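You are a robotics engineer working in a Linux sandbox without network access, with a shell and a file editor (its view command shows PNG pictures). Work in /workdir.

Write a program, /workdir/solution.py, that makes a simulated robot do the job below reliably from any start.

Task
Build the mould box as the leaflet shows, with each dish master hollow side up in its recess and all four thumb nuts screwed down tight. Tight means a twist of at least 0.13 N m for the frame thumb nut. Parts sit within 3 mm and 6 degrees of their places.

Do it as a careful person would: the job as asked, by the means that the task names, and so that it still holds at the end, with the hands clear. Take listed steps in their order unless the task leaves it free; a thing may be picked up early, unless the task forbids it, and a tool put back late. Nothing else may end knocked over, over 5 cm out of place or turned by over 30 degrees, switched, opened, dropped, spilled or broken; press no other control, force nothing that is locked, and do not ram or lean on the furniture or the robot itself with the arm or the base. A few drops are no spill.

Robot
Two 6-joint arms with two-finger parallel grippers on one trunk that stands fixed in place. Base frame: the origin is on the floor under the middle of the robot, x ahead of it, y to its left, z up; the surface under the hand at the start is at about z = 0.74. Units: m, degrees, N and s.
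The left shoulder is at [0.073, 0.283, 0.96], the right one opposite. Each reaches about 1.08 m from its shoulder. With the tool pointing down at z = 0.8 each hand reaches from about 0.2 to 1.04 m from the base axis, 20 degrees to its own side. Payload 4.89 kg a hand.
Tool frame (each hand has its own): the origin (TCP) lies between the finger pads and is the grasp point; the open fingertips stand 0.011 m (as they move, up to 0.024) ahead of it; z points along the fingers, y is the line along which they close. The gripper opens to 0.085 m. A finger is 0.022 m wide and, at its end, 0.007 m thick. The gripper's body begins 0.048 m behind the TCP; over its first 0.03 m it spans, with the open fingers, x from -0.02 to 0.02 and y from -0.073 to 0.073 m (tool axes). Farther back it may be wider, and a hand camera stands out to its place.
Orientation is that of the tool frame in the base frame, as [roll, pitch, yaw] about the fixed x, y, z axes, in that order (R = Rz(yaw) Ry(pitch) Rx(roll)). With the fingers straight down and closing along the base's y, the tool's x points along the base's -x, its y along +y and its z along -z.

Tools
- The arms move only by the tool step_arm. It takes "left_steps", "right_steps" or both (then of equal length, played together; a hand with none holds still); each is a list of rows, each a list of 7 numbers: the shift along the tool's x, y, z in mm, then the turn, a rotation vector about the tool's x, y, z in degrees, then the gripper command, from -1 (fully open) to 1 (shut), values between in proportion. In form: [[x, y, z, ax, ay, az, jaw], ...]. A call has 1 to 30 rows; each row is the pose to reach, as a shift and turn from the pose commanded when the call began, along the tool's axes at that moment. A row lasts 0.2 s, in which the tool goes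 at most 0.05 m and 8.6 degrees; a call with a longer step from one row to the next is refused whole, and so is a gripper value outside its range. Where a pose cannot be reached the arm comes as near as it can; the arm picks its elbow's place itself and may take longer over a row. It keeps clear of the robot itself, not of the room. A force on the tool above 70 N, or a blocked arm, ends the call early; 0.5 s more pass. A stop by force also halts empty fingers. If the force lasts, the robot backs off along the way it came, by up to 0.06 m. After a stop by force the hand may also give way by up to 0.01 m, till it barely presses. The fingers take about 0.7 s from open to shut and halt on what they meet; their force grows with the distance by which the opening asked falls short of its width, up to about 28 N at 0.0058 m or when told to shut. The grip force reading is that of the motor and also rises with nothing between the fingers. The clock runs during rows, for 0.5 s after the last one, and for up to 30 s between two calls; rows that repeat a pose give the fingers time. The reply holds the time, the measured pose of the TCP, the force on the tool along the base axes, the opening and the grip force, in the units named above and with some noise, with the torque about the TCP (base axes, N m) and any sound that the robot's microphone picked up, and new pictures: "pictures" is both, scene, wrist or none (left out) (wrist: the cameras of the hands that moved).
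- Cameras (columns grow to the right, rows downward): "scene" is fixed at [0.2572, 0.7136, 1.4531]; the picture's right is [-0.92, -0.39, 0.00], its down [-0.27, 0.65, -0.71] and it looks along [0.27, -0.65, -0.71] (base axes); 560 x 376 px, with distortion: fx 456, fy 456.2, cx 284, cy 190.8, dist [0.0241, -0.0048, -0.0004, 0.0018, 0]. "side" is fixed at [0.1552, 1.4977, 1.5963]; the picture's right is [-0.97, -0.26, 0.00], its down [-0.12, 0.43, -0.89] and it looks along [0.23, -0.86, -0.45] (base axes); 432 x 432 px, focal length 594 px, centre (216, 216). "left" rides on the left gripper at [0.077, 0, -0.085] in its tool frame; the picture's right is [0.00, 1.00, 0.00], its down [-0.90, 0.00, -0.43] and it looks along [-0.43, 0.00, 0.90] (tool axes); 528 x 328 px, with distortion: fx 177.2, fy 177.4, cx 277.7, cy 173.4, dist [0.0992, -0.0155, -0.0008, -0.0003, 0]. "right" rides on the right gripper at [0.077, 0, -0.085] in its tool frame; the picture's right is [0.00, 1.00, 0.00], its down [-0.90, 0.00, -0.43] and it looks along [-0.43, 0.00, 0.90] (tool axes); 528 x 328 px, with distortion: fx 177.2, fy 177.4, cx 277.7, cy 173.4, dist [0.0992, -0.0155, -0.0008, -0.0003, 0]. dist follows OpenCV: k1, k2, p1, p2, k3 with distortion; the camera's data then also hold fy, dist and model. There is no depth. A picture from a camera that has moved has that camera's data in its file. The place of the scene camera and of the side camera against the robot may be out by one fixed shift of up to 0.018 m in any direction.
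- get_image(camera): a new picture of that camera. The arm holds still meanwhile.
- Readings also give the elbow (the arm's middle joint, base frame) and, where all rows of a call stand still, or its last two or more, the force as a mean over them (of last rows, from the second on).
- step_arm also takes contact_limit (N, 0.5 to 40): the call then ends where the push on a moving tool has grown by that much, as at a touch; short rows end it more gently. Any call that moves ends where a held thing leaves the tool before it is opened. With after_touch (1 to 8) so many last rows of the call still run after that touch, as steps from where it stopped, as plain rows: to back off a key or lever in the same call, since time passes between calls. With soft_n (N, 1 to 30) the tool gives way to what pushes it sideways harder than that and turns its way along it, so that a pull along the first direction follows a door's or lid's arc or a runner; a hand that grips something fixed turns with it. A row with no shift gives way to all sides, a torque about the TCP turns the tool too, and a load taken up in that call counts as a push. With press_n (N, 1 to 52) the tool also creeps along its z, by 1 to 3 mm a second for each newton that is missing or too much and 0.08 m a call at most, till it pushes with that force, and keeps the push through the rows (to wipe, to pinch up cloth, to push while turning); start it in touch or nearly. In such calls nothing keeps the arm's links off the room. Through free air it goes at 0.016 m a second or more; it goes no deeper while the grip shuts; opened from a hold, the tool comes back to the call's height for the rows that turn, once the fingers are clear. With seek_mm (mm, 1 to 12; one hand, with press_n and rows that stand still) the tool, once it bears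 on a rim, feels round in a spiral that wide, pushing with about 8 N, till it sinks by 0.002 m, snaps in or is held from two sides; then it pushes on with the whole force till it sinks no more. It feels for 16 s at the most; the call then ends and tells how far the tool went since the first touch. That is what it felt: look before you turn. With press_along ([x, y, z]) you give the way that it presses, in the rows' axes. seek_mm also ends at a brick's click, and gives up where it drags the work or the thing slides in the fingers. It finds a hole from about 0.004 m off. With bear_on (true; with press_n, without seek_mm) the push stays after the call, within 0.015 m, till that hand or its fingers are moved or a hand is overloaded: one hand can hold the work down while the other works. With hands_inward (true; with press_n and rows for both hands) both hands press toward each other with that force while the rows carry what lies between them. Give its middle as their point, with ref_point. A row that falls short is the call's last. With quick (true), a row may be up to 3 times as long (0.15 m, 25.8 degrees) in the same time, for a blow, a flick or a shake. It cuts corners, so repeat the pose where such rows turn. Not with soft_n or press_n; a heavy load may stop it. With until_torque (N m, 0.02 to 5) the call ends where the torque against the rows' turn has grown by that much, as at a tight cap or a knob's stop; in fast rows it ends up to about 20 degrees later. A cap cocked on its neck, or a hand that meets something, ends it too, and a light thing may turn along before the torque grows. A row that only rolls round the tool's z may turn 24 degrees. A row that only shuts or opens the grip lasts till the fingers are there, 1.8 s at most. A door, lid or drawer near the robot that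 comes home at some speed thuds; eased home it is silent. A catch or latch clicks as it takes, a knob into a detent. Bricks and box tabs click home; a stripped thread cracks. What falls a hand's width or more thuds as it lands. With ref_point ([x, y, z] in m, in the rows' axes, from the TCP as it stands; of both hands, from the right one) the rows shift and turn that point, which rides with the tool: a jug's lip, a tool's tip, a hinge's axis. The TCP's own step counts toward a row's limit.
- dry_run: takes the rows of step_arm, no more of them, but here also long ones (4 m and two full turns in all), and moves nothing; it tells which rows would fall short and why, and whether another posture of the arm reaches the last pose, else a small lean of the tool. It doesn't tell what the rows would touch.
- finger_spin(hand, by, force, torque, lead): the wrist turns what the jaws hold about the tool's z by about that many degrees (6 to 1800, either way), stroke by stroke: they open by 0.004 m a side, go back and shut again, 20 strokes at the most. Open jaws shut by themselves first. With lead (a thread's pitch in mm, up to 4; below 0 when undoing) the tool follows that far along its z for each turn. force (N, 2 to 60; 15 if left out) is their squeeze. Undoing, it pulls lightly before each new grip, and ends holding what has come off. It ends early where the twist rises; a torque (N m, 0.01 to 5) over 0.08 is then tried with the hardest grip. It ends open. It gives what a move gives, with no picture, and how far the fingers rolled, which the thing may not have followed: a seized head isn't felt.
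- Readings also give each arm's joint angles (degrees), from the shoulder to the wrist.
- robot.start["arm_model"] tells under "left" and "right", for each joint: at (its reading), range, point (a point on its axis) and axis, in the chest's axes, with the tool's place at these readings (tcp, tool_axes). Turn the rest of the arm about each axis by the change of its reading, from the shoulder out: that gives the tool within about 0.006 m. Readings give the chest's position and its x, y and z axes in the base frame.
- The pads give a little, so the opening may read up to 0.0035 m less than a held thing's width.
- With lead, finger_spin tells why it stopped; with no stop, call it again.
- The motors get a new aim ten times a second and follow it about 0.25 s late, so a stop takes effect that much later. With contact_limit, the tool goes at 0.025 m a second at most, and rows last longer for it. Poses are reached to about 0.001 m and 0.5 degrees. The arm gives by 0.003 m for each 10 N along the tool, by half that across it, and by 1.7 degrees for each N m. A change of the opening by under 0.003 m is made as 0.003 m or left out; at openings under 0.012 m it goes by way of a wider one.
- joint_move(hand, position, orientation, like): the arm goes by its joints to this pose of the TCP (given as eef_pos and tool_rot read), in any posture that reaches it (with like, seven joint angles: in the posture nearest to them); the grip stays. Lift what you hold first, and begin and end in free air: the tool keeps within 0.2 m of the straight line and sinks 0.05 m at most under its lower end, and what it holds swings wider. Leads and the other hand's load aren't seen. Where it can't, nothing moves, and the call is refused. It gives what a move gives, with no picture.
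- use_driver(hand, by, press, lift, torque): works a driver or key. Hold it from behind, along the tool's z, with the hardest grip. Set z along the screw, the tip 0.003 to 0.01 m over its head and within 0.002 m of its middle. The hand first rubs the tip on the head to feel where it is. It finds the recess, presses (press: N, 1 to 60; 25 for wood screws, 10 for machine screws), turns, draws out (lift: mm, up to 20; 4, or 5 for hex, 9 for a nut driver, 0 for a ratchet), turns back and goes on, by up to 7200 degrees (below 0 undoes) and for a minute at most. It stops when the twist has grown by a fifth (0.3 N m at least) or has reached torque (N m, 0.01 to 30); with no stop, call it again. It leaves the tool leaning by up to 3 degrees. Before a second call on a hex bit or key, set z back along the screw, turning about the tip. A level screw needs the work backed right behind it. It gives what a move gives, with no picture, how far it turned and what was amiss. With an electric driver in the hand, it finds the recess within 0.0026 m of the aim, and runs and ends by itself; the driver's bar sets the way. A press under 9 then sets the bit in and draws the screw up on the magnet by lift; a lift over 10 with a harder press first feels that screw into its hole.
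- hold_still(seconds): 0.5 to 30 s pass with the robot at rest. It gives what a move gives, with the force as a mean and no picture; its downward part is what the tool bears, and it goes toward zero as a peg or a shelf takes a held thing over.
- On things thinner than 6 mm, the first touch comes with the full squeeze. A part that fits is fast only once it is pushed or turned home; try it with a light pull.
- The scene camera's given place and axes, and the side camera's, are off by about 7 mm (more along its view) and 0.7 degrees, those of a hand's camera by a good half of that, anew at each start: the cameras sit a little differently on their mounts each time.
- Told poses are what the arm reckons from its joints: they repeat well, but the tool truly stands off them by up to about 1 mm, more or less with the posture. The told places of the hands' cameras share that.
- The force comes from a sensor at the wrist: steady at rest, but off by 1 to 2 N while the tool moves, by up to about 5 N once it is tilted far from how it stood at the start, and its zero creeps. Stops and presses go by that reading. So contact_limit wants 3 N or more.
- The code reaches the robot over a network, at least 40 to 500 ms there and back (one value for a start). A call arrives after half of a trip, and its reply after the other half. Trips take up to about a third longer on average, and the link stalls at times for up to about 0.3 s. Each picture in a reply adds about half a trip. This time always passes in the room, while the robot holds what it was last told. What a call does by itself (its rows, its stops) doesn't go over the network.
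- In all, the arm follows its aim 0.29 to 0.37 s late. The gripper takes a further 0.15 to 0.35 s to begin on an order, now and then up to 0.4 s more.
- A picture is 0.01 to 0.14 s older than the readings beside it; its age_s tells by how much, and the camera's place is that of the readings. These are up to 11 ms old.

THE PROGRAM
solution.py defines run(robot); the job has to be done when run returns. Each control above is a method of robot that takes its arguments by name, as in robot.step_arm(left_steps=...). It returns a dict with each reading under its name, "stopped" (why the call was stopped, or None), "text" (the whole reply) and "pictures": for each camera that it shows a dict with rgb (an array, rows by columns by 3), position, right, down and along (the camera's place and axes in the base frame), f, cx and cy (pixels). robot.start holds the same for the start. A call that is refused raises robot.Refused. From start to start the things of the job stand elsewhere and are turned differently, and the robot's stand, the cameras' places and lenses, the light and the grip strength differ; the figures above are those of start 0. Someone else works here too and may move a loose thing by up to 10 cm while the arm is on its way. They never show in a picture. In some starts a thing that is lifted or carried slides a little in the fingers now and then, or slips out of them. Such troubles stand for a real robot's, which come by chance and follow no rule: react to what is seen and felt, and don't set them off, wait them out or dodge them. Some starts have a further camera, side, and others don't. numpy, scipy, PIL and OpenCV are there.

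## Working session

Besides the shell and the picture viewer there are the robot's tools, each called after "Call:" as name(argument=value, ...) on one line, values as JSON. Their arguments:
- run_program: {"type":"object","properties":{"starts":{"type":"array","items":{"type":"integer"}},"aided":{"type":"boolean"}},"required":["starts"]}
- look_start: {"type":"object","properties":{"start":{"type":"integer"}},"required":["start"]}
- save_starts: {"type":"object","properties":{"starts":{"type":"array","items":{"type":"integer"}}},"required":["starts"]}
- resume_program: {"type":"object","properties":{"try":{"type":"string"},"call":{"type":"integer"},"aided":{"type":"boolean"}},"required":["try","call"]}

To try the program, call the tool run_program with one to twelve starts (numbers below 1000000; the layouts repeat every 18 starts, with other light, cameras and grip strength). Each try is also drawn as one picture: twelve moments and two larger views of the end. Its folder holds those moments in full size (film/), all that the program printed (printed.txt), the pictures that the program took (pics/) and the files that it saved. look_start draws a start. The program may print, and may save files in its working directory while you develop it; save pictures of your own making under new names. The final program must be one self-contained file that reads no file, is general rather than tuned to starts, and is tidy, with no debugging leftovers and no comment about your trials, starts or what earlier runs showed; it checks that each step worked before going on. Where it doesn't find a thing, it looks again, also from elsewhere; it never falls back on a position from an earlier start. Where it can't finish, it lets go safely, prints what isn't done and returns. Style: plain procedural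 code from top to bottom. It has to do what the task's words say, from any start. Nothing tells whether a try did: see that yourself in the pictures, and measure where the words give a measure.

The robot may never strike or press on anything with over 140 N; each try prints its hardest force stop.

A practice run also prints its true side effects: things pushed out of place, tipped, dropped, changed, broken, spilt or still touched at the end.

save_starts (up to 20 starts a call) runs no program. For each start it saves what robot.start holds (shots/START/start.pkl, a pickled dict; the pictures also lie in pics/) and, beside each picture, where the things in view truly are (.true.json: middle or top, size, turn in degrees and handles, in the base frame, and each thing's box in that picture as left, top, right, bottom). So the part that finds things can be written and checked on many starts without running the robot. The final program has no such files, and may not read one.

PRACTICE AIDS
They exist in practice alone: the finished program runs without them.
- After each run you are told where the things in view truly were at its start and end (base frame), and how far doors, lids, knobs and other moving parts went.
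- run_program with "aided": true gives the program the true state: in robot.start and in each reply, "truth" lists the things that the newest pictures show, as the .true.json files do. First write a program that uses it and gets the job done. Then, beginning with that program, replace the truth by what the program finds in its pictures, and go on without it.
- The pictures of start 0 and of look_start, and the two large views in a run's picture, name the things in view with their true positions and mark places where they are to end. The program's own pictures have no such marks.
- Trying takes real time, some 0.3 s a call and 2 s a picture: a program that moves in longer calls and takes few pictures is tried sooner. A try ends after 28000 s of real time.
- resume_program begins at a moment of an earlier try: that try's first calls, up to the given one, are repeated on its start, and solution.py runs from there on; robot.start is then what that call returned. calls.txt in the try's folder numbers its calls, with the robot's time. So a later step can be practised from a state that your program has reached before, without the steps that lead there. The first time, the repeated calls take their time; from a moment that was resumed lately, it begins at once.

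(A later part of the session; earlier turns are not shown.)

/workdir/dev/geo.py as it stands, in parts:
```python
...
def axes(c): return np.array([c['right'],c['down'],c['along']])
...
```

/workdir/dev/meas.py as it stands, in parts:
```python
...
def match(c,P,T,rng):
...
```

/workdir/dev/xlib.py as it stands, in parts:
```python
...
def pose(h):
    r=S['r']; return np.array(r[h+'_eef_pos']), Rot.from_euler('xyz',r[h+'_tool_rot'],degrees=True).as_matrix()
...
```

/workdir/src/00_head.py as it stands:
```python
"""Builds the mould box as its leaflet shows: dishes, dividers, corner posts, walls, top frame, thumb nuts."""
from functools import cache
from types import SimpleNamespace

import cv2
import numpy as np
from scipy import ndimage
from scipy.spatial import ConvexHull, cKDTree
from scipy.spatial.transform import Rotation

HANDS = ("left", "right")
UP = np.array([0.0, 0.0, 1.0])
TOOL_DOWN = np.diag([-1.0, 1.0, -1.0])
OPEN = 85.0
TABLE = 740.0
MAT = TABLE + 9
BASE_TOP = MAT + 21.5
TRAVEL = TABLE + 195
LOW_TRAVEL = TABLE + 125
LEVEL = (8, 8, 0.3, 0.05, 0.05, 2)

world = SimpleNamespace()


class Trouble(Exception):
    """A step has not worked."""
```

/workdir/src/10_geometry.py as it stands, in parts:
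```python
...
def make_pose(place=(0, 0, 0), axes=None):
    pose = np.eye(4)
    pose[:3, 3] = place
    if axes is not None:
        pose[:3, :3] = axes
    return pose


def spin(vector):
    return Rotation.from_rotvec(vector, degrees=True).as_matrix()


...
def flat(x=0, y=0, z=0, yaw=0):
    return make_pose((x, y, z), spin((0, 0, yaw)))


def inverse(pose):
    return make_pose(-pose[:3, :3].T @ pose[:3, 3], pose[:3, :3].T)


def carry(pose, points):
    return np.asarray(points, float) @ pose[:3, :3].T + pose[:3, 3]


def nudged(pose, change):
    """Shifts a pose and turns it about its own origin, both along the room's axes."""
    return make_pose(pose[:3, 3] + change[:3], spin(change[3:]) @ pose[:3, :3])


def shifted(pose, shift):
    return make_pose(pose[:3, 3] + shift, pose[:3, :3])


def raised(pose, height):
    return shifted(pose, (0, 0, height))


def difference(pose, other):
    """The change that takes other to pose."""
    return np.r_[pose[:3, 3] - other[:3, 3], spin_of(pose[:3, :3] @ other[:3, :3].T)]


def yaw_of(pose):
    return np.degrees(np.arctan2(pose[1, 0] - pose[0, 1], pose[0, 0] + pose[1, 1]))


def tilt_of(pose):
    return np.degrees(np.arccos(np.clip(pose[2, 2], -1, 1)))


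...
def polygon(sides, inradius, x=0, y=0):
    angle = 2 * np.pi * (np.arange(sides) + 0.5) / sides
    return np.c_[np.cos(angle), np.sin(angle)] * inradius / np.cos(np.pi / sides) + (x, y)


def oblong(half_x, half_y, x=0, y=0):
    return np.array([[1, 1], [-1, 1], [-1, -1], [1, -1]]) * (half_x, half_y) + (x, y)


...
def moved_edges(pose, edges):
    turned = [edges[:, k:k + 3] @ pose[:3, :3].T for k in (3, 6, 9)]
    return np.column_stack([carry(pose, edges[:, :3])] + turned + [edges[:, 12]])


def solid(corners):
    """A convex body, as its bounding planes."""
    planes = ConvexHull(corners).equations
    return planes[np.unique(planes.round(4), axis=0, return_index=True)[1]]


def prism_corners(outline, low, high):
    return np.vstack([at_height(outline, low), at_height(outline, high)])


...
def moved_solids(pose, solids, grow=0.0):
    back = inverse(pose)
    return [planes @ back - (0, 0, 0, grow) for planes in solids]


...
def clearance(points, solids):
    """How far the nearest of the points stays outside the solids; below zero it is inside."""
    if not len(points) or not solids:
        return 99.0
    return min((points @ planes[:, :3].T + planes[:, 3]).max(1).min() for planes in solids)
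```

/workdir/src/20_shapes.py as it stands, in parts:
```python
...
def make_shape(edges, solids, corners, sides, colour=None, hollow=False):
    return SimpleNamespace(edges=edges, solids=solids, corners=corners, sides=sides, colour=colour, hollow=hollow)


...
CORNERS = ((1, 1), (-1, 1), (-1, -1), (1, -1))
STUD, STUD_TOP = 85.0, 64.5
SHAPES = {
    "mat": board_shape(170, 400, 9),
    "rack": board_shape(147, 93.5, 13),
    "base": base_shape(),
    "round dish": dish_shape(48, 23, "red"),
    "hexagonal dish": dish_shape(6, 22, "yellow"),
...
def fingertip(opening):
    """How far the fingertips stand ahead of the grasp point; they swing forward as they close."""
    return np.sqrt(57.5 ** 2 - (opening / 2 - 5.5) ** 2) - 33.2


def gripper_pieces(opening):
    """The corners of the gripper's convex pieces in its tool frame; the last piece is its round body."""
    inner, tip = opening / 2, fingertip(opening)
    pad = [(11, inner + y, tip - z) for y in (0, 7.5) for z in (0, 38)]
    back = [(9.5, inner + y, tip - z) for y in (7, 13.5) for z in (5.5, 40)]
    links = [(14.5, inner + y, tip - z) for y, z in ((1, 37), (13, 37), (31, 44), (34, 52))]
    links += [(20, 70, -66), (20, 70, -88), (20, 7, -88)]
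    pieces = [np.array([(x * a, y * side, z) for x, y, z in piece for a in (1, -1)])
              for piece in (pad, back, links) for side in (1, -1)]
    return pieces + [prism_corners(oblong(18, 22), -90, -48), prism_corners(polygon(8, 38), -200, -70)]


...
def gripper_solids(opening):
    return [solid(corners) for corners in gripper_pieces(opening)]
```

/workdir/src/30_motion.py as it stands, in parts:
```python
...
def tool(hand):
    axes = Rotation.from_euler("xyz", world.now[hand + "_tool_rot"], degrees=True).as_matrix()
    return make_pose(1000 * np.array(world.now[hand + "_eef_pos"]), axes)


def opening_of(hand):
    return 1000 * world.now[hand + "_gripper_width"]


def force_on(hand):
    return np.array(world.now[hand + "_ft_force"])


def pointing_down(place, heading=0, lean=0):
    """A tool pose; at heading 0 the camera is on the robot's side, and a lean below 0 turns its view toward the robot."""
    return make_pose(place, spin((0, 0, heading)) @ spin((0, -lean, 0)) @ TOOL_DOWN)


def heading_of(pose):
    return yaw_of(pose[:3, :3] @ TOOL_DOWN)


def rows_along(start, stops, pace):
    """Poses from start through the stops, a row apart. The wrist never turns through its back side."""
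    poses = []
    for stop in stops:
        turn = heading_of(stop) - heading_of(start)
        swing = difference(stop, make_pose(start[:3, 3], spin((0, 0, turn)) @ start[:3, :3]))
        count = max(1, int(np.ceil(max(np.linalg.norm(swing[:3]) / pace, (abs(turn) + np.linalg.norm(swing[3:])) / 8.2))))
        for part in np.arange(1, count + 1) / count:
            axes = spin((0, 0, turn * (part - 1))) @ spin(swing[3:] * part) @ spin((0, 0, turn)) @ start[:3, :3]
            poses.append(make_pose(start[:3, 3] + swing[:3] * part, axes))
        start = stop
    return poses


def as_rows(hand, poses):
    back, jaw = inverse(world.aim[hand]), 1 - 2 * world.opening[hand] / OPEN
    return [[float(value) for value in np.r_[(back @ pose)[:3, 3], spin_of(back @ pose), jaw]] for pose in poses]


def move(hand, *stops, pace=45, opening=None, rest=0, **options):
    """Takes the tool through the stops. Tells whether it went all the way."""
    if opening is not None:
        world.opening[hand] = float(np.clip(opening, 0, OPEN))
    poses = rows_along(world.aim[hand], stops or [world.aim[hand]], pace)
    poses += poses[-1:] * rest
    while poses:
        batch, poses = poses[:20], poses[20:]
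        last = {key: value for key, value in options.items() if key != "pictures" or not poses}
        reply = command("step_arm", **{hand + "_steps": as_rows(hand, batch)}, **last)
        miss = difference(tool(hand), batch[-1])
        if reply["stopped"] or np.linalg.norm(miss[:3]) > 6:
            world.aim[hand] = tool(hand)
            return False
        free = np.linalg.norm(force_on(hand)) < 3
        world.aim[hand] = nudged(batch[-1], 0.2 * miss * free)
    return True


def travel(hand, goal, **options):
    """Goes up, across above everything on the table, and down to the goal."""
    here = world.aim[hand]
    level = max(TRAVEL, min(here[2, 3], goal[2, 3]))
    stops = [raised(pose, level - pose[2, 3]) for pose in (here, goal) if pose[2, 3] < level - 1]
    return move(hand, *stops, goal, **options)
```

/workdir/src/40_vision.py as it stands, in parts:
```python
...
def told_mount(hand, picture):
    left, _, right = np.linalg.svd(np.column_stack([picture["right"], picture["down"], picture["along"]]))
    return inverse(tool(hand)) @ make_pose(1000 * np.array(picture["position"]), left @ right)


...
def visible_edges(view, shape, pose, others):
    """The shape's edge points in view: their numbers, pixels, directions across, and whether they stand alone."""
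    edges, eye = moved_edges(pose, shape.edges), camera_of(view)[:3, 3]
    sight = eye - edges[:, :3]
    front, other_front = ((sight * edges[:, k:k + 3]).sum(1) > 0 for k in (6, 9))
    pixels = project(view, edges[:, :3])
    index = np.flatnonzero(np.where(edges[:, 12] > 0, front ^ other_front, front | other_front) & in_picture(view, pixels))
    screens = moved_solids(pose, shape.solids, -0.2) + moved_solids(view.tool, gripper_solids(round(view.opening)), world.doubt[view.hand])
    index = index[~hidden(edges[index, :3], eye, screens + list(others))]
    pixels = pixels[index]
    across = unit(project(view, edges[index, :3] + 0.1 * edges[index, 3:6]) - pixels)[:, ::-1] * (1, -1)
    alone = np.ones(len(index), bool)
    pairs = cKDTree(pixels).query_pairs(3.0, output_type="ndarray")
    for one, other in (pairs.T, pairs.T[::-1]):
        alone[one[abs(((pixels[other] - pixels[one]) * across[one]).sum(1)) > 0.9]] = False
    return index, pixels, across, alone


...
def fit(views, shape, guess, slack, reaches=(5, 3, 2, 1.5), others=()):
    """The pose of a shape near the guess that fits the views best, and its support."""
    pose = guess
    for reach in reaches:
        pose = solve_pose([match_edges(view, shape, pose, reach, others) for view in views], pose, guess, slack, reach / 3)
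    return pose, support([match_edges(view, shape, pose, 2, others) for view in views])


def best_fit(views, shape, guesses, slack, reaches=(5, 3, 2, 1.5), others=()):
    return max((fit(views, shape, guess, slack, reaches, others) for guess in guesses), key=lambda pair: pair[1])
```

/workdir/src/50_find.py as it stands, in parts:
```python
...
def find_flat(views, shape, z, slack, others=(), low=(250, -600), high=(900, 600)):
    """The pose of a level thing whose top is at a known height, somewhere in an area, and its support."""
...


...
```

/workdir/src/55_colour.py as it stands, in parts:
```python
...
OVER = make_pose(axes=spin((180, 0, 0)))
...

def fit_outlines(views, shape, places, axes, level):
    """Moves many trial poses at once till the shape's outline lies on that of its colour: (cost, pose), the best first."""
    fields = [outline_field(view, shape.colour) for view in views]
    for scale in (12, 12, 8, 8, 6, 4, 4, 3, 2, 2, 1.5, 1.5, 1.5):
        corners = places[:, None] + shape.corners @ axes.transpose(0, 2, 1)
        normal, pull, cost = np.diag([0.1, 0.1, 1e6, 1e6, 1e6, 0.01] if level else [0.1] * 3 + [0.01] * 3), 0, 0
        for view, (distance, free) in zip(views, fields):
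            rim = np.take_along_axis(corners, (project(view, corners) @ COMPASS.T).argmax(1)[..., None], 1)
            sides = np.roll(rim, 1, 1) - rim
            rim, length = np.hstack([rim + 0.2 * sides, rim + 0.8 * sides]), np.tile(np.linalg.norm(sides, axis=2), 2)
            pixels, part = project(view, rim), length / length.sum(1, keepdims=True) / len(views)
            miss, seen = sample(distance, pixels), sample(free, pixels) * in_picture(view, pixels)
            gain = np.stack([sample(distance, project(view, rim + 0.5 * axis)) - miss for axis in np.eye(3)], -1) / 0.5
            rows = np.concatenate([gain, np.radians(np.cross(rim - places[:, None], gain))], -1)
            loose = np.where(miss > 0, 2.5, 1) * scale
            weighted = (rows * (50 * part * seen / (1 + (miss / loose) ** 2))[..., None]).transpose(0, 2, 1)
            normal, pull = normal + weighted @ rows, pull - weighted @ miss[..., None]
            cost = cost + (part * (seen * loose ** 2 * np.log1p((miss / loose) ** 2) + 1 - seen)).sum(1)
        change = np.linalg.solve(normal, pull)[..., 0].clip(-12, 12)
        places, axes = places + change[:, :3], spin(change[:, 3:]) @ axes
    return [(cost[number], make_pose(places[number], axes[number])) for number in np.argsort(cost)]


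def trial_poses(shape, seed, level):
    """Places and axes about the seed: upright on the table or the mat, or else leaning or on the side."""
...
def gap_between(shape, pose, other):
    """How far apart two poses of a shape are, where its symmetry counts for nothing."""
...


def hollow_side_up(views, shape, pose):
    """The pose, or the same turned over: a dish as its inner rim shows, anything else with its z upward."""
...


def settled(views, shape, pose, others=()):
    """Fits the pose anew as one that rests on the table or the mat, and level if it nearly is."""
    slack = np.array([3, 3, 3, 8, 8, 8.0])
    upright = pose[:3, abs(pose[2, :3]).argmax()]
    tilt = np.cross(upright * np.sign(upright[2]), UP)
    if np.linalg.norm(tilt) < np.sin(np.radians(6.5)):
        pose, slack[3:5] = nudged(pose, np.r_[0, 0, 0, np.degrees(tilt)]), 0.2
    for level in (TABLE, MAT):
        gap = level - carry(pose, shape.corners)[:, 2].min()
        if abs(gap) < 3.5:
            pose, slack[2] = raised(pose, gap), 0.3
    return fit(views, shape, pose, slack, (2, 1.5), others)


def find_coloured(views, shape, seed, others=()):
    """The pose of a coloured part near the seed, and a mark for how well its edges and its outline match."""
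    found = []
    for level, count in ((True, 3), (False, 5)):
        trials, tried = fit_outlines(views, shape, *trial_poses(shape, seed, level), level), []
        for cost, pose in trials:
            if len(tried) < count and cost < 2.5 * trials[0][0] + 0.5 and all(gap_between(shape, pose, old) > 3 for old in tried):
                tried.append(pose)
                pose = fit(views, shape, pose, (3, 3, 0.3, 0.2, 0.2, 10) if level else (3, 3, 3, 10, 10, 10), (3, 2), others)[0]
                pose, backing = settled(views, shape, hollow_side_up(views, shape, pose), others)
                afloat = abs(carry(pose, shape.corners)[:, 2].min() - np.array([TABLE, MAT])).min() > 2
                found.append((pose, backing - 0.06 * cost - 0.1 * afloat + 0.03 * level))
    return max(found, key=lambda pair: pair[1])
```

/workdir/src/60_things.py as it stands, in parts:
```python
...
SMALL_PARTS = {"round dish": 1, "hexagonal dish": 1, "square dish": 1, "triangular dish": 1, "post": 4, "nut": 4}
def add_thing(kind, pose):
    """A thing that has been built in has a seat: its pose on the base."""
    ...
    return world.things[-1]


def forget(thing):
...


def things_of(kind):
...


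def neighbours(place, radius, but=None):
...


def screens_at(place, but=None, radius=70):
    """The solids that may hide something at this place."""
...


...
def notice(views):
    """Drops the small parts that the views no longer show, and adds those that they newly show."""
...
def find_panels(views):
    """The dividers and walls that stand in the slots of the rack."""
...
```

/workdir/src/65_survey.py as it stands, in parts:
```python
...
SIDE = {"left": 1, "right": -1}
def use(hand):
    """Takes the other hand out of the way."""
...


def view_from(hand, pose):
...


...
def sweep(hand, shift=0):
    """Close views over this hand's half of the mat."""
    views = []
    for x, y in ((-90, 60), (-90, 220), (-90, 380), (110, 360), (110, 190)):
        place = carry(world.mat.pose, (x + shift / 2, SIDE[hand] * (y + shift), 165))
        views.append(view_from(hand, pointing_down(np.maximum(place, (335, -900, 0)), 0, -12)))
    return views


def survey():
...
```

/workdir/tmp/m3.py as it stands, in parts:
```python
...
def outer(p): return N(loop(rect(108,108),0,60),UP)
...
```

```bash
cd /workdir && python3 - <<'E'
p='/workdir/src/55_colour.py'; s=open(p).read()
s=s.replace('''def fit_outlines(views, shape, places, axes, level):
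    """Moves many trial poses at once till the shape's outline lies on that of its colour: (cost, pose), the best first."""''','''def fit_outlines(views, shape, places, axes, level, scales=(12, 8, 8, 6, 4, 4, 3, 2, 2, 1.5, 1.5)):
    """Moves many trial poses at once till the shape's outline lies on that of its colour. Gives each one's cost and pose."""''')
s=s.replace("    for scale in (12, 12, 8, 8, 6, 4, 4, 3, 2, 2, 1.5, 1.5, 1.5):","    for scale in scales:")
s=s.replace("    return [(cost[number], make_pose(places[number], axes[number])) for number in np.argsort(cost)]\n","    return cost, [make_pose(*pair) for pair in zip(places, axes)]\n")
i=s.index('def find_coloured')
s=s[:i]+'''def best_outlines(views, shape, seed, level, count):
    """So many different poses whose outlines match best."""
    costs, poses = fit_outlines(views, shape, *trial_poses(shape, seed, level), level)
    best = []
    for number in np.argsort(costs):
        if len(best) < count and costs[number] < 2.5 * costs.min() + 0.5 and all(gap_between(shape, poses[number], old) > 3 for old in best):
            best.append(poses[number])
    return best


def find_coloured(views, shape, seed, others=()):
    """The pose of a coloured part near the seed, and a mark for how well its edges and its outline match."""
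    level = [fit(views, shape, pose, (3, 3, 0.3, 0.2, 0.2, 10), (3, 2), others)[0] for pose in best_outlines(views, shape, seed, True, 3)]
    tipped = [nudged(level[0], np.r_[0, 0, MAT + 9 - level[0][2, 3], lean, 0]) for lean in polygon(8, 16)] if shape.hollow else []
    free = [fit(views, shape, pose, (3, 3, 3, 10, 10, 10), (4, 3, 2), others)[0] for pose in tipped + best_outlines(views, shape, seed, False, 5)]
    poses, backing = map(np.array, zip(*(settled(views, shape, hollow_side_up(views, shape, pose), others) for pose in level + free)))
    costs = fit_outlines(views, shape, poses[:, :3, 3], poses[:, :3, :3], False, [1.5])[0]
    afloat = np.array([abs(carry(pose, shape.corners)[:, 2].min() - np.array([TABLE, MAT])).min() > 2 for pose in poses])
    marks = backing - 0.05 * costs - 0.1 * afloat + 0.04 * (abs(poses[:, 2, 2]) > 0.999)
    return poses[marks.argmax()], marks.max()
'''
open(p,'w').write(s)
E
python3 dev/inv.py | grep -v "red 0"
```

```text
3 4.5 11.5s 22 []
   nuts [([502.0, 392.0, 755.0], 0), ([713.0, 292.0, 755.0], 0), ([654.0, 469.0, 752.0], 80), ([541.0, 318.0, 755.0], 0)]
6 4.2 12.1s 22 []
   nuts [([300.0, 425.0, 755.0], 0), ([451.0, 476.0, 746.0], 0), ([312.0, 387.0, 755.0], 0), ([238.0, 358.0, 746.0], 0)]
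8 4.2 11.0s 22 ['frame [-1.8  1.   0.3] tilt 0/0']
   nuts [([750.0, 376.0, 751.0], 36), ([648.0, 381.0, 751.0], 47), ([564.0, 265.0, 755.0], 0), ([600.0, 375.0, 755.0], 0)]
9 4.3 11.4s 22 []
   nuts [([635.0, 54.0, 755.0], 0), ([458.0, 14.0, 755.0], 0), ([435.0, 180.0, 752.0], 55), ([837.0, 53.0, 748.0], 12)]
11 4.5 12.3s 22 []
   nuts [([642.0, 80.0, 755.0], 0), ([629.0, 337.0, 755.0], 0), ([554.0, 305.0, 755.0], 0), ([702.0, 378.0, 746.0], 0)]
17 4.3 12.2s 22 []
   nuts [([366.0, 58.0, 755.0], 0), ([236.0, 167.0, 746.0], 0), ([507.0, 370.0, 757.0], 13), ([261.0, 385.0, 755.0], 0)]
```

```bash
cd /workdir && python3 - <<'E'
p='/workdir/src/55_colour.py'; s=open(p).read()
s=s.replace("    if np.linalg.norm(tilt) < np.sin(np.radians(6.5)):","    if np.linalg.norm(tilt) * np.ptp(carry(pose, shape.corners)[:, :2], axis=0).max() < 0.72 * (MAT - TABLE):")
open(p,'w').write(s)
p='/workdir/src/20_shapes.py'; s=open(p).read()
s=s.replace('''    """The corners of the gripper's convex pieces in its tool frame; the last piece is its round body."""''','''    """The corners of the gripper's convex pieces in its tool frame; the last three are its body, wrist and camera."""''')
s=s.replace('''    return pieces + [prism_corners(oblong(18, 22), -90, -48), prism_corners(polygon(8, 38), -200, -70)]''','''    blocks = ((oblong(18, 22), -90, -48), (polygon(8, 38), -200, -70), (polygon(8, 55), -330, -170), (oblong(32, 28, 68), -120, -72))
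    return pieces + [prism_corners(*block) for block in blocks]''')
open(p,'w').write(s)
p='/workdir/src/40_vision.py'; s=open(p).read()
s=s.replace("gripper_solids(round(view.opening)), world.doubt","gripper_solids(round(view.opening))[:8], world.doubt")
open(p,'w').write(s)
p='/workdir/src/00_head.py'; s=open(p).read()
s=s.replace("from functools import cache\n","import heapq\nfrom functools import cache\n")
open(p,'w').write(s)
p='/workdir/src/30_motion.py'; s=open(p).read()
s=s.replace('''def rows_along(start, stops, pace):''','''def lean_of(pose):
    return 180 - tilt_of(pose)


def backed(pose, distance):
    return shifted(pose, -distance * pose[:3, 2])


def rows_along(start, stops, pace, turn_pace=8.2):''').replace("np.linalg.norm(swing[3:])) / 8.2","np.linalg.norm(swing[3:])) / turn_pace")
s=s.replace("batch, poses = poses[:20], poses[20:]","batch, poses = poses[:24], poses[24:]")
s=s.replace('''        last = {key: value for key, value in options.items() if key != "pictures" or not poses}
        reply = command("step_arm", **{hand + "_steps": as_rows(hand, batch)}, **last)''','''        reply = command("step_arm", **{hand + "_steps": as_rows(hand, batch)}, **options)''')
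i=s.index('def travel')
s=s[:i]+'''def overhead(start, goal):
    """The stops on a way up, across above everything on the table, and down to the goal."""
    level = max(TRAVEL, min(start[2, 3], goal[2, 3]))
    return [raised(pose, level - pose[2, 3]) for pose in (start, goal) if pose[2, 3] < level - 1] + [goal]


def travel(hand, goal, **options):
    return move(hand, *overhead(world.aim[hand], goal), **options)


def steer(hand, *goals, **options):
    """A short, fine move: it makes up for what the tool stands off its aim now."""
    offset = difference(world.aim[hand], tool(hand))
    return move(hand, *(nudged(goal, offset) for goal in goals), **options)


def in_reach(hand, stops):
    rows = as_rows(hand, rows_along(world.aim[hand], stops, 250, 50))
    return "fall short" not in world.robot.dry_run(**{hand + "_steps": rows[:30]})["text"]
'''
open(p,'w').write(s)
E
cat > src/70_plan.py <<'E'


# ---------------------------------------------------------------- choosing a hand and a grasp

LEANS = np.arange(-180, 180, 15.0)


def pinches_of(kind):
    """Where the fingers may close on a part: (spot, heading, width, how far the tips reach past the spot, cost)."""
    sides = SHAPES[kind].sides
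    headings = np.arange(0, 360, max(360 / sides, 15)) + 90
    if kind == "triangular dish":
        return [(spin((0, 0, heading)) @ (0, 7, z), heading + turn, 42, 3, abs(z)) for heading in headings for turn in (0, 180) for z in (0, 4, -4)]
    if "dish" in kind:
        width = {4: 40, 6: 44}.get(sides, 46)
        return [((0, 0, z), heading, width, 3, abs(z)) for heading in headings for z in (0, 4, -4)]
    if kind == "post":
        return [((0, 0, z), heading, 26, reach, 8 - reach) for heading in headings for z in (12, -12) for reach in (8, 0)]
    if kind == "nut":
        return [((0, 0, 0), heading, 22, reach, 3 * (3 - reach)) for heading in headings for reach in (3, 1, -1)]
    if kind == "frame":
        return [(spin((0, 0, heading)) @ (x, 88, 0), heading + turn, 24, 7, abs(x) / 5) for heading in headings for turn in (0, 180) for x in (0, 30, -30)]
    return [((x, 0, 15), heading, 6, 8, abs(x) / 5) for heading in (0, 180) for x in (0, 21, -21)]


@cache
def grasps_of(kind):
    grasps = []
    for spot, heading, width, reach, cost in pinches_of(kind):
        for lean in LEANS:
            depth = reach + 4 * abs(np.sin(np.radians(lean))) * (kind != "nut")
            pose = backed(pointing_down(spot, heading, lean), fingertip(width) - depth)
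            grasps.append(SimpleNamespace(pose=pose, width=width, cost=cost, straight=lean % 180 == 0))
    return grasps


def same_looking(kind):
    """The turns that leave a part as it was."""
    turns = [flat(yaw=yaw) for yaw in np.arange(0, 360, max(360 / SHAPES[kind].sides, 30))]
    return turns + [turn @ OVER for turn in turns if kind in ("post", "nut", "wall", "frame")]


def strain(hand, poses):
    """How awkward tool poses are for an arm; infinite where it is no use trying."""
    wrist = poses[..., :3, 3] - 220 * poses[..., :3, 2]
    radius = np.hypot(wrist[..., 0] - 60, wrist[..., 1] - 420 * SIDE[hand])
    lean = np.degrees(np.arccos(np.clip(-poses[..., 2, 2], -1, 1)))
    turn = abs(np.degrees(np.arctan2(-poses[..., 1, 0] - poses[..., 0, 1], poses[..., 1, 1] - poses[..., 0, 0])))
    cost = lean + np.maximum(radius - 760, 0) / 4 + np.maximum(320 - radius, 0) / 3 + turn / 15 + np.maximum(turn - 100, 0) / 2
    return np.where((lean < 62) & (turn < 140) & (radius < 900) & (radius > 170), cost, np.inf)


def room_for(pose, opening, but=None):
    """The gripper's least distance from the table, the leaflet and the things about it."""
    corners = carry(pose, np.vstack(gripper_pieces(opening)))
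    leaflet = solid(np.array([(x + back, y, z) for x, z in ((225, -9), (285, 250)) for back in (0, 150) for y in (-330, 480)]))
    room = min(corners[:, 2].min() - TABLE, clearance(corners, moved_solids(world.mat.pose, [leaflet])) + 10)
    for thing in neighbours(pose[:3, 3], 130, but):
        points = carry(inverse(pose) @ thing.pose, thing.shape.edges[:, :3])
        room = min(room, clearance(corners, moved_solids(thing.pose, thing.shape.solids)),
                   clearance(points[points[:, 2] < 40], gripper_solids(round(opening))))
    return room


def crowding(room):
    return np.inf if room < 0.8 else 25 * max(0, 1 / room - 1 / 7)


def approach_of(thing, grasp):
    """The opening with which to come down on a part, and how tight it is there."""
    pose = thing.pose @ grasp.pose
    shut = room_for(pose, grasp.width, thing)
    return min((crowding(min(shut, room_for(pose, grasp.width + spare, thing))) + 2 * (16 - spare), grasp.width + spare) for spare in (16, 11, 7))


def plan_move(thing, goals, hands=HANDS, straight=False):
    """The best way to take a part to one of the goals, each a pose and a cost; None if there is no way."""
    grasps = [grasp for grasp in grasps_of(thing.kind) if grasp.straight or not straight]
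    poses, queue = np.array([grasp.pose for grasp in grasps]), []
    targets = [(goal, turn, cost) for goal, cost in goals for turn in same_looking(thing.kind)]
    for hand in hands:
        first = strain(hand, thing.pose @ poses) + [grasp.cost for grasp in grasps] + 3 * (hand in world.parked)
        for number, (goal, turn, cost) in enumerate(targets):
            costs = first + 1.5 * strain(hand, goal @ turn @ poses) + cost
            queue += [(costs[which], False, hand, which, number) for which in np.flatnonzero(np.isfinite(costs))]
    heapq.heapify(queue)
    approaches, releases, refused = {}, {}, []
    while queue and len(refused) < 25:
        cost, checked, hand, which, number = heapq.heappop(queue)
        grasp, goal = grasps[which], targets[number][0] @ targets[number][1]
        pick, place = thing.pose @ grasp.pose, goal @ grasp.pose
        key = place.round(1).tobytes()
        if not checked:
            if which not in approaches:
                approaches[which] = approach_of(thing, grasp)
            if key not in releases and np.isfinite(approaches[which][0]):
                releases[key] = crowding(min(room_for(place, grasp.width + spare, thing) for spare in (0, 8)))
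            if np.isfinite(approaches[which][0]) and np.isfinite(releases[key]):
                heapq.heappush(queue, (cost + approaches[which][0] + releases[key], True, hand, which, number))
        elif not any(hand == who and np.linalg.norm(difference(pose, bad)) < 12 for who, bad in refused for pose in (pick, place)):
            use(hand)
            way_in = overhead(world.aim[hand], backed(pick, 70)) + [pick]
            if not in_reach(hand, way_in):
                refused.append((hand, pick))
            elif not in_reach(hand, way_in + overhead(pick, place)):
                refused.append((hand, place))
            else:
                return SimpleNamespace(hand=hand, grasp=grasp, opening=approaches[which][1], goal=goal, target=targets[number], cost=cost)
    return None


def resting_places(thing):
    """Free spots on the mat that suit both arms, with the part upright, or on its side if it has to be turned over."""
    lies = np.eye(4) if tilt_of(thing.pose) < 110 else make_pose(axes=spin((0, 90, 0)))
    size, spots = np.linalg.norm(thing.shape.corners[:, :2], axis=1).max(), []
    for x in np.arange(-130, 131, 20):
        for y in np.arange(-180, 361, 20):
            place = carry(world.mat.pose, (x, y, 0))
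            solids = [planes for other in neighbours(place, 90, thing) if other.kind != "mat" for planes in moved_solids(other.pose, other.shape.solids)]
            room = clearance(place + np.outer((7, 16), UP), solids) - size
            cost = max(strain(hand, pointing_down(place)) for hand in HANDS) + 2 * max(0, 50 - room)
            if room > 15 and np.isfinite(cost):
                spots.append((cost + np.linalg.norm(place - thing.pose[:3, 3]) / 40, tuple(place)))
    lowest = carry(lies, thing.shape.corners)[:, 2].min()
    yaws = np.arange(0, 360 if tilt_of(lies) else max(360 / thing.shape.sides, 30), 30)
    return [(flat(*place[:2], MAT - lowest, yaw) @ lies, cost) for cost, place in sorted(spots)[:9:4] for yaw in yaws]
E
cat > src/80_handle.py <<'E'


# ---------------------------------------------------------------- picking up

def refit(thing, views):
    """Measures a loose thing anew. Tells whether it is still there."""
    others = screens_at(thing.pose[:3, 3], thing)
    if thing.kind in SMALL_PARTS:
        pose, mark = find_coloured(views, thing.shape, thing.pose[:3, 3], others)
    else:
        guesses = [thing.pose @ flat(*shift) for shift in ((0, 0), (0, 3), (0, -3), (4, 0), (-4, 0))]
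        pose, mark = best_fit(views, thing.shape, guesses, (3, 3, 0.3, 0.3, 0.3, 1), (4, 3, 2, 1.5), others)
    if mark > 0.4:
        thing.pose = min((pose @ turn for turn in same_looking(thing.kind)), key=lambda way: np.linalg.norm(difference(way, thing.pose)[3:]))
    return mark > 0.4


def standoff(pose):
    """The pose backed off till the fingertips are above anything that may stand on the table."""
    return backed(pose, max(40, (MAT + 85 - pose[2, 3]) / -pose[2, 2]))


def side_view(hand, thing, pose):
    """A second view of a thing, from well beside the one that the given tool pose has."""
    eye = (pose @ world.mount[hand])[:3, 3]
    stations = [pointing_down((*thing.pose[:2, 3], TABLE + 130), heading) for heading in range(-90, 91, 30)]
    return view_from(hand, min(stations, key=lambda station: strain(hand, station) + crowding(room_for(station, OPEN) - 10)
                               - min(np.linalg.norm((station @ world.mount[hand])[:2, 3] - eye[:2]), 120) / 3))


def pick_up(thing, goals, straight=False):
    """Takes a part so that it can go to one of the goals. Gives the plan, or None if there is no way."""
    plan = plan_move(thing, goals, straight=straight)
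    if plan is None:
        return None
    hand = plan.hand
    world.opening[hand] = OPEN
    views = [side_view(hand, thing, standoff(thing.pose @ plan.grasp.pose))]
    for _ in range(3):
        over = standoff(thing.pose @ plan.grasp.pose)
        views.append(view_from(hand, over))
        if not refit(thing, views[:1] + views[-1:]):
            forget(thing)
            notice(views)
            raise Trouble(f"the {thing.kind} is not where it was")
        notice(views)
        plan = plan_move(thing, goals, [hand], straight)
        if plan is None:
            raise Trouble(f"the {thing.kind} lies otherwise than it seemed")
        if np.linalg.norm(difference(standoff(thing.pose @ plan.grasp.pose), over)) < 35:
            break
    grip = thing.pose @ plan.grasp.pose
    move(hand, standoff(grip), pace=12, opening=plan.opening, rest=3)
    if not steer(hand, backed(grip, 25), grip, pace=5, contact_limit=6):
        move(hand, standoff(grip), pace=15)
        raise Trouble(f"the fingers met something on the way to the {thing.kind}")
    move(hand, opening=0)
    if abs(opening_of(hand) - plan.grasp.width + 1) > 3.5:
        let_go(hand, plan.opening)
        raise Trouble(f"the grip missed the {thing.kind}")
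    plan.kind, plan.shape, plan.held = thing.kind, thing.shape, inverse(tool(hand)) @ thing.pose
    forget(thing)
    world.carrying = thing.kind
    move(hand, raised(world.aim[hand], 20), pace=7)
    return plan


def let_go(hand, opening):
    move(hand, opening=opening)
    move(hand, backed(world.aim[hand], 30), pace=8)
    move(hand, standoff(world.aim[hand]), pace=20, rest=1)
    world.carrying = None


def check_hold(plan):
    if opening_of(plan.hand) < plan.grasp.width - 4.5:
        world.carrying = None
        raise Trouble(f"the {plan.kind} has slipped out of the fingers")


def measure_hold(plan, view):
    """Finds how the part sits in the fingers now."""
    inside = SimpleNamespace(**{**vars(view), "tool": np.eye(4)})
    slack = (2, 0.5, 0.7, 0.5, 1.5, 0.5)
    plan.held, backing = fit([inside], plan.shape, plan.held, slack, (4, 3, 2, 1.5))
    return backing


# ---------------------------------------------------------------- building in

def built_shape():
    """The base together with what has been built onto it."""
    parts = [(np.eye(4), world.base.shape)] + [(thing.seat, thing.shape) for thing in world.things if thing.seat is not None]
    return make_shape(np.vstack([moved_edges(seat, shape.edges) for seat, shape in parts]),
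                      [planes for seat, shape in parts for planes in moved_solids(seat, shape.solids)], world.base.shape.corners, 1)


def measure_base(views, others=()):
    loose = [planes for thing in neighbours(world.base.pose[:3, 3], 50) if thing.seat is None and thing.kind in SMALL_PARTS
             for planes in moved_solids(thing.pose, thing.shape.solids)]
    return fit(views, built_shape(), world.base.pose, (2, 2, 0.7, 0.06, 0.06, 0.3), (4, 3, 2, 1.5), loose + list(others))


def line_up(plan, seat, height):
    """Looks at the part and the base together. Gives the tool pose that puts the part on its seat."""
    hand = plan.hand
    check_hold(plan)
    view = look(hand)
    held = measure_hold(plan, view)
    base, backing = measure_base([view], moved_solids(view.tool @ plan.held, plan.shape.solids, 1.5))
    note("line_up", plan, held, base, backing)
    return base @ seat @ inverse(plan.held)


def build_in(plan, seat, entry):
    hand = plan.hand
    goal = world.base.pose @ seat @ inverse(plan.held)
    travel(hand, raised(goal, entry + 25), rest=1)
    goal = line_up(plan, seat, entry + 25)
    steer(hand, raised(goal, entry + 3), pace=8, rest=1)
    goal = line_up(plan, seat, entry + 3)
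    for shift in np.r_[[[0, 0]], polygon(4, 0.6) @ spin((0, 0, 45))[:2, :2], polygon(8, 1.5)]:
        aim = shifted(goal, np.r_[shift, 0])
        steer(hand, raised(aim, entry + 2), pace=8)
        steer(hand, raised(aim, -4), pace=3, contact_limit=4)
        left = tool(hand)[2, 3] - goal[2, 3]
        note("insert", plan, shift, left)
        if left < 2:
            break
    else:
        raise Trouble(f"the {plan.kind} does not go in")
    let_go(hand, plan.grasp.width + 8)
    move(hand, opening=OPEN)
    view = look(hand)
    base, _ = measure_base([view], moved_solids(world.base.pose @ seat, plan.shape.solids, 1.5))
    thing = add_thing(plan.kind, base @ seat)
    pose, backing = fit([view], plan.shape, thing.pose, (1.5, 1.5, 0.5, 0.5, 0.5, 3), (3, 2, 1.5), screens_at(thing.pose[:3, 3], thing))
    thing.seat = inverse(base) @ pose
    thing.pose = world.base.pose @ thing.seat
    note("placed", plan, difference(thing.seat, seat), backing)


def set_down(plan):
    hand = plan.hand
    travel(hand, raised(plan.goal @ inverse(plan.held), 30), rest=1)
    check_hold(plan)
    view = look(hand)
    measure_hold(plan, view)
    goal = plan.goal @ inverse(plan.held)
    steer(hand, raised(goal, 10), raised(goal, -6), pace=3, contact_limit=3)
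    let_go(hand, plan.grasp.width + 10)
    add_thing(plan.kind, plan.goal)
E
cat > src/90_job.py <<'E'


# ---------------------------------------------------------------- the job

STEPS = (
    ("round dish", 6, [flat(-40, 40, 6)]),
    ("hexagonal dish", 6, [flat(40, 40, 6)]),
    ("square dish", 6, [flat(-40, -40, 6)]),
    ("triangular dish", 6, [flat(46.5, -42, 6)]),
    ("orange divider", 6, [flat(0, 0, 17)]),
    ("teal divider", 40, [flat(0, 0, 17, 90)]),
    ("post", 68.5, [flat(STUD * x, STUD * y, 23) for x, y in CORNERS]),
    ("wall", 50, [flat(yaw=yaw) @ flat(0, STUD, 25) for yaw in (0, 90, 180, 270)]),
    ("frame", 14.5, [flat(0, 0, 54)]),
    ("nut", 6.5, [flat(STUD * x, STUD * y, 64) for x, y in CORNERS]),
)


def free_seats(kind, seats):
    taken = [thing.seat[:2, 3] for thing in things_of(kind) if thing.seat is not None]
    return [seat for seat in seats if all(np.linalg.norm(seat[:2, 3] - place) > 20 for place in taken)]


def fetch_and_fit(kind, entry, seats):
    loose = [thing for thing in things_of(kind) if thing.seat is None]
    if not loose:
        raise Trouble(f"no {kind} is found")
    thing = max(loose, key=lambda thing: -thing.pose[0, 3] / 100 - tilt_of(thing.pose))
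    plan = None if tilt_of(thing.pose) > 30 else pick_up(thing, [(world.base.pose @ seat, 0) for seat in seats], kind == "nut")
    if plan:
        note("plan", plan)
        build_in(plan, inverse(world.base.pose) @ plan.goal, entry)
    else:
        plan = pick_up(thing, resting_places(thing))
        if not plan:
            raise Trouble(f"the {kind} cannot be gripped where it lies")
        note("relay", plan)
        set_down(plan)


def wake(robot):
    world.robot, world.now = robot, dict(robot.start)
    world.aim = {hand: tool(hand) for hand in HANDS}
    world.opening, world.doubt = dict.fromkeys(HANDS, OPEN), dict.fromkeys(HANDS, 8.0)
    world.mount = {hand: told_mount(hand, robot.start["pictures"][hand]) for hand in HANDS}
    world.things, world.parked, world.carrying = [], set(), None
E
python3 - <<'E'
p='/workdir/src/65_survey.py'; s=open(p).read()
s=s.replace('''    return views
''','''    return views
''')
s=s[:s.rindex("    return views")]+'''    add_thing("frame", find_flat(views[:4], SHAPES["frame"], MAT + 20, LEVEL)[0])
    world.rack = add_thing("rack", world.mat.pose @ flat(0, -285, 13))
    find_panels(views)
    notice(views)
'''
open(p,'w').write(s)
E
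cat > dev/log.py <<'E'


import pickle, time, traceback
np.set_printoptions(precision=1, suppress=True, linewidth=200)
LOG, OUT = [], open("notes.txt", "w")
def say(*a): print("%5.0f" % world.now["t"], *a, file=OUT, flush=True)
_look = look
def look(hand):
    v = _look(hand); v.truth = world.now.get("truth"); v.t = world.now["t"]; v.mount = world.mount[hand]
    LOG.append(SimpleNamespace(**{**vars(v), "rgb": np.uint8(v.rgb), "hsv": None, "masks": {}})); return v
_command = command
def command(control, **a):
    r = _command(control, **a)
    if r.get("stopped"): say("   stop:", str(r["stopped"])[:150])
    for k in r:
        if "sound" in k or "heard" in k or "reach" in k: say("   ", k, str(r[k])[:150])
    return r
def note(what, plan, *a):
    h = plan.hand
    if what in ("plan", "relay"):
        say(what, plan.kind, h, "cost %.0f" % plan.cost, "open", plan.opening, "width %.1f" % opening_of(h), "heading %.0f lean %.0f" % (heading_of(tool(h)), lean_of(tool(h))), "-> heading %.0f" % heading_of(plan.goal @ plan.grasp.pose), plan.goal[:3, 3]); plan.first = plan.held
    elif what == "line_up":
        LOG[-1].held, LOG[-1].kind, LOG[-1].base = plan.held, plan.kind, a[1]
        say("  look", len(LOG) - 1, "held", difference(plan.held, plan.first), "%.2f" % a[0], "base", difference(a[1], world.base.pose), "%.2f" % a[2])
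    else:
        say(" ", what, *[("%.2f" % x if isinstance(x, float) else x) for x in a], force_on(h))
def dump(name="log.pkl"):
    pickle.dump((LOG, world.mount, [(t.kind, t.pose, t.seat) for t in world.things]), open(name, "wb"))
E
cat > dev/run1.py <<'E'
def run(robot):
    wake(robot)
    try:
        survey(); say("base", world.base.pose[:3,3], yaw_of(world.base.pose), tilt_of(world.base.pose), len(world.things))
        for kind, entry, seats in STEPS[:9]:
            for _ in range(3 * len(seats) + 1):
                if not free_seats(kind, seats): break
                try: fetch_and_fit(kind, entry, free_seats(kind, seats))
                except Trouble as e:
                    say("TROUBLE", e)
                    if world.carrying: return
            else: return
    finally: dump()
E
dev/build.sh dev/log.py dev/run1.py
```

```text
(no output)
```

Call:
run_program(starts=[4], aided=true)

```text
start 4: the program ran to its end; ended at 676 s after 440 calls; force stops 0; side effects: none; picture: runs/009_start4/film.png
truly, at the start (base frame, m): mould box base middle [0.617, 0.016, 0.792], turned -92.0 degrees; round dish master middle [0.458, 0.301, 0.761], turned -92.0 degrees; hexagonal dish master middle [0.425, 0.129, 0.761], turned -26.0 degrees; square dish master middle [0.427, 0.386, 0.761], turned -162.0 degrees; triangular dish master middle [0.423, 0.211, 0.761], turned 78.0 degrees; orange divider middle [0.427, -0.264, 0.773], turned -92.0 degrees; teal divider middle [0.479, -0.265, 0.773], turned -92.0 degrees; grooved corner post middle [0.447, 0.066, 0.776], turned -92.0 degrees; grooved corner post middle [0.636, -0.146, 0.776], turned -67.0 degrees; grooved corner post middle [0.397, 0.021, 0.776], turned -129.0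 degrees; grooved corner post middle [0.439, -0.059, 0.776], turned -14.0 degrees; wall panel middle [0.531, -0.266, 0.775], turned -92.0 degrees; wall panel middle [0.583, -0.268, 0.775], turned -92.0 degrees; wall panel middle [0.635, -0.269, 0.775], turned -92.0 degrees; wall panel middle [0.687, -0.271, 0.775], turned -92.0 degrees; top frame middle [0.633, 0.286, 0.765], turned -92.0 degrees
truly, at the end (base frame, m): mould box base middle [0.617, 0.016, 0.792], turned -92.0 degrees; round dish master middle [0.658, 0.055, 0.778], turned -100.0 degrees; hexagonal dish master middle [0.656, -0.025, 0.778], turned 28.0 degrees; square dish master middle [0.578, 0.057, 0.778], turned 178.0 degrees; triangular dish master middle [0.568, -0.032, 0.778], turned 28.0 degrees; orange divider middle [0.617, 0.016, 0.788], turned -91.0 degrees; teal divider middle [0.618, 0.016, 0.788], turned 179.0 degrees; grooved corner post middle [0.53, -0.066, 0.794], turned -90.0 degrees; grooved corner post middle [0.705, 0.099, 0.794], turned -91.0 degrees; grooved corner post middle [0.7, -0.071, 0.794], turned -92.0 degrees; grooved corner post middle [0.535, 0.104, 0.794], turned -1.0 degrees; wall panel middle [0.615, -0.069, 0.796], turned 178.0 degrees; wall panel middle [0.62, 0.101, 0.796], turned 178.0 degrees; wall panel middle [0.532, 0.019, 0.796], turned -92.0 degrees; wall panel middle [0.703, 0.014, 0.796], turned -92.0 degrees; top frame middle [0.617, 0.016, 0.825], turned -91.0 degrees
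```

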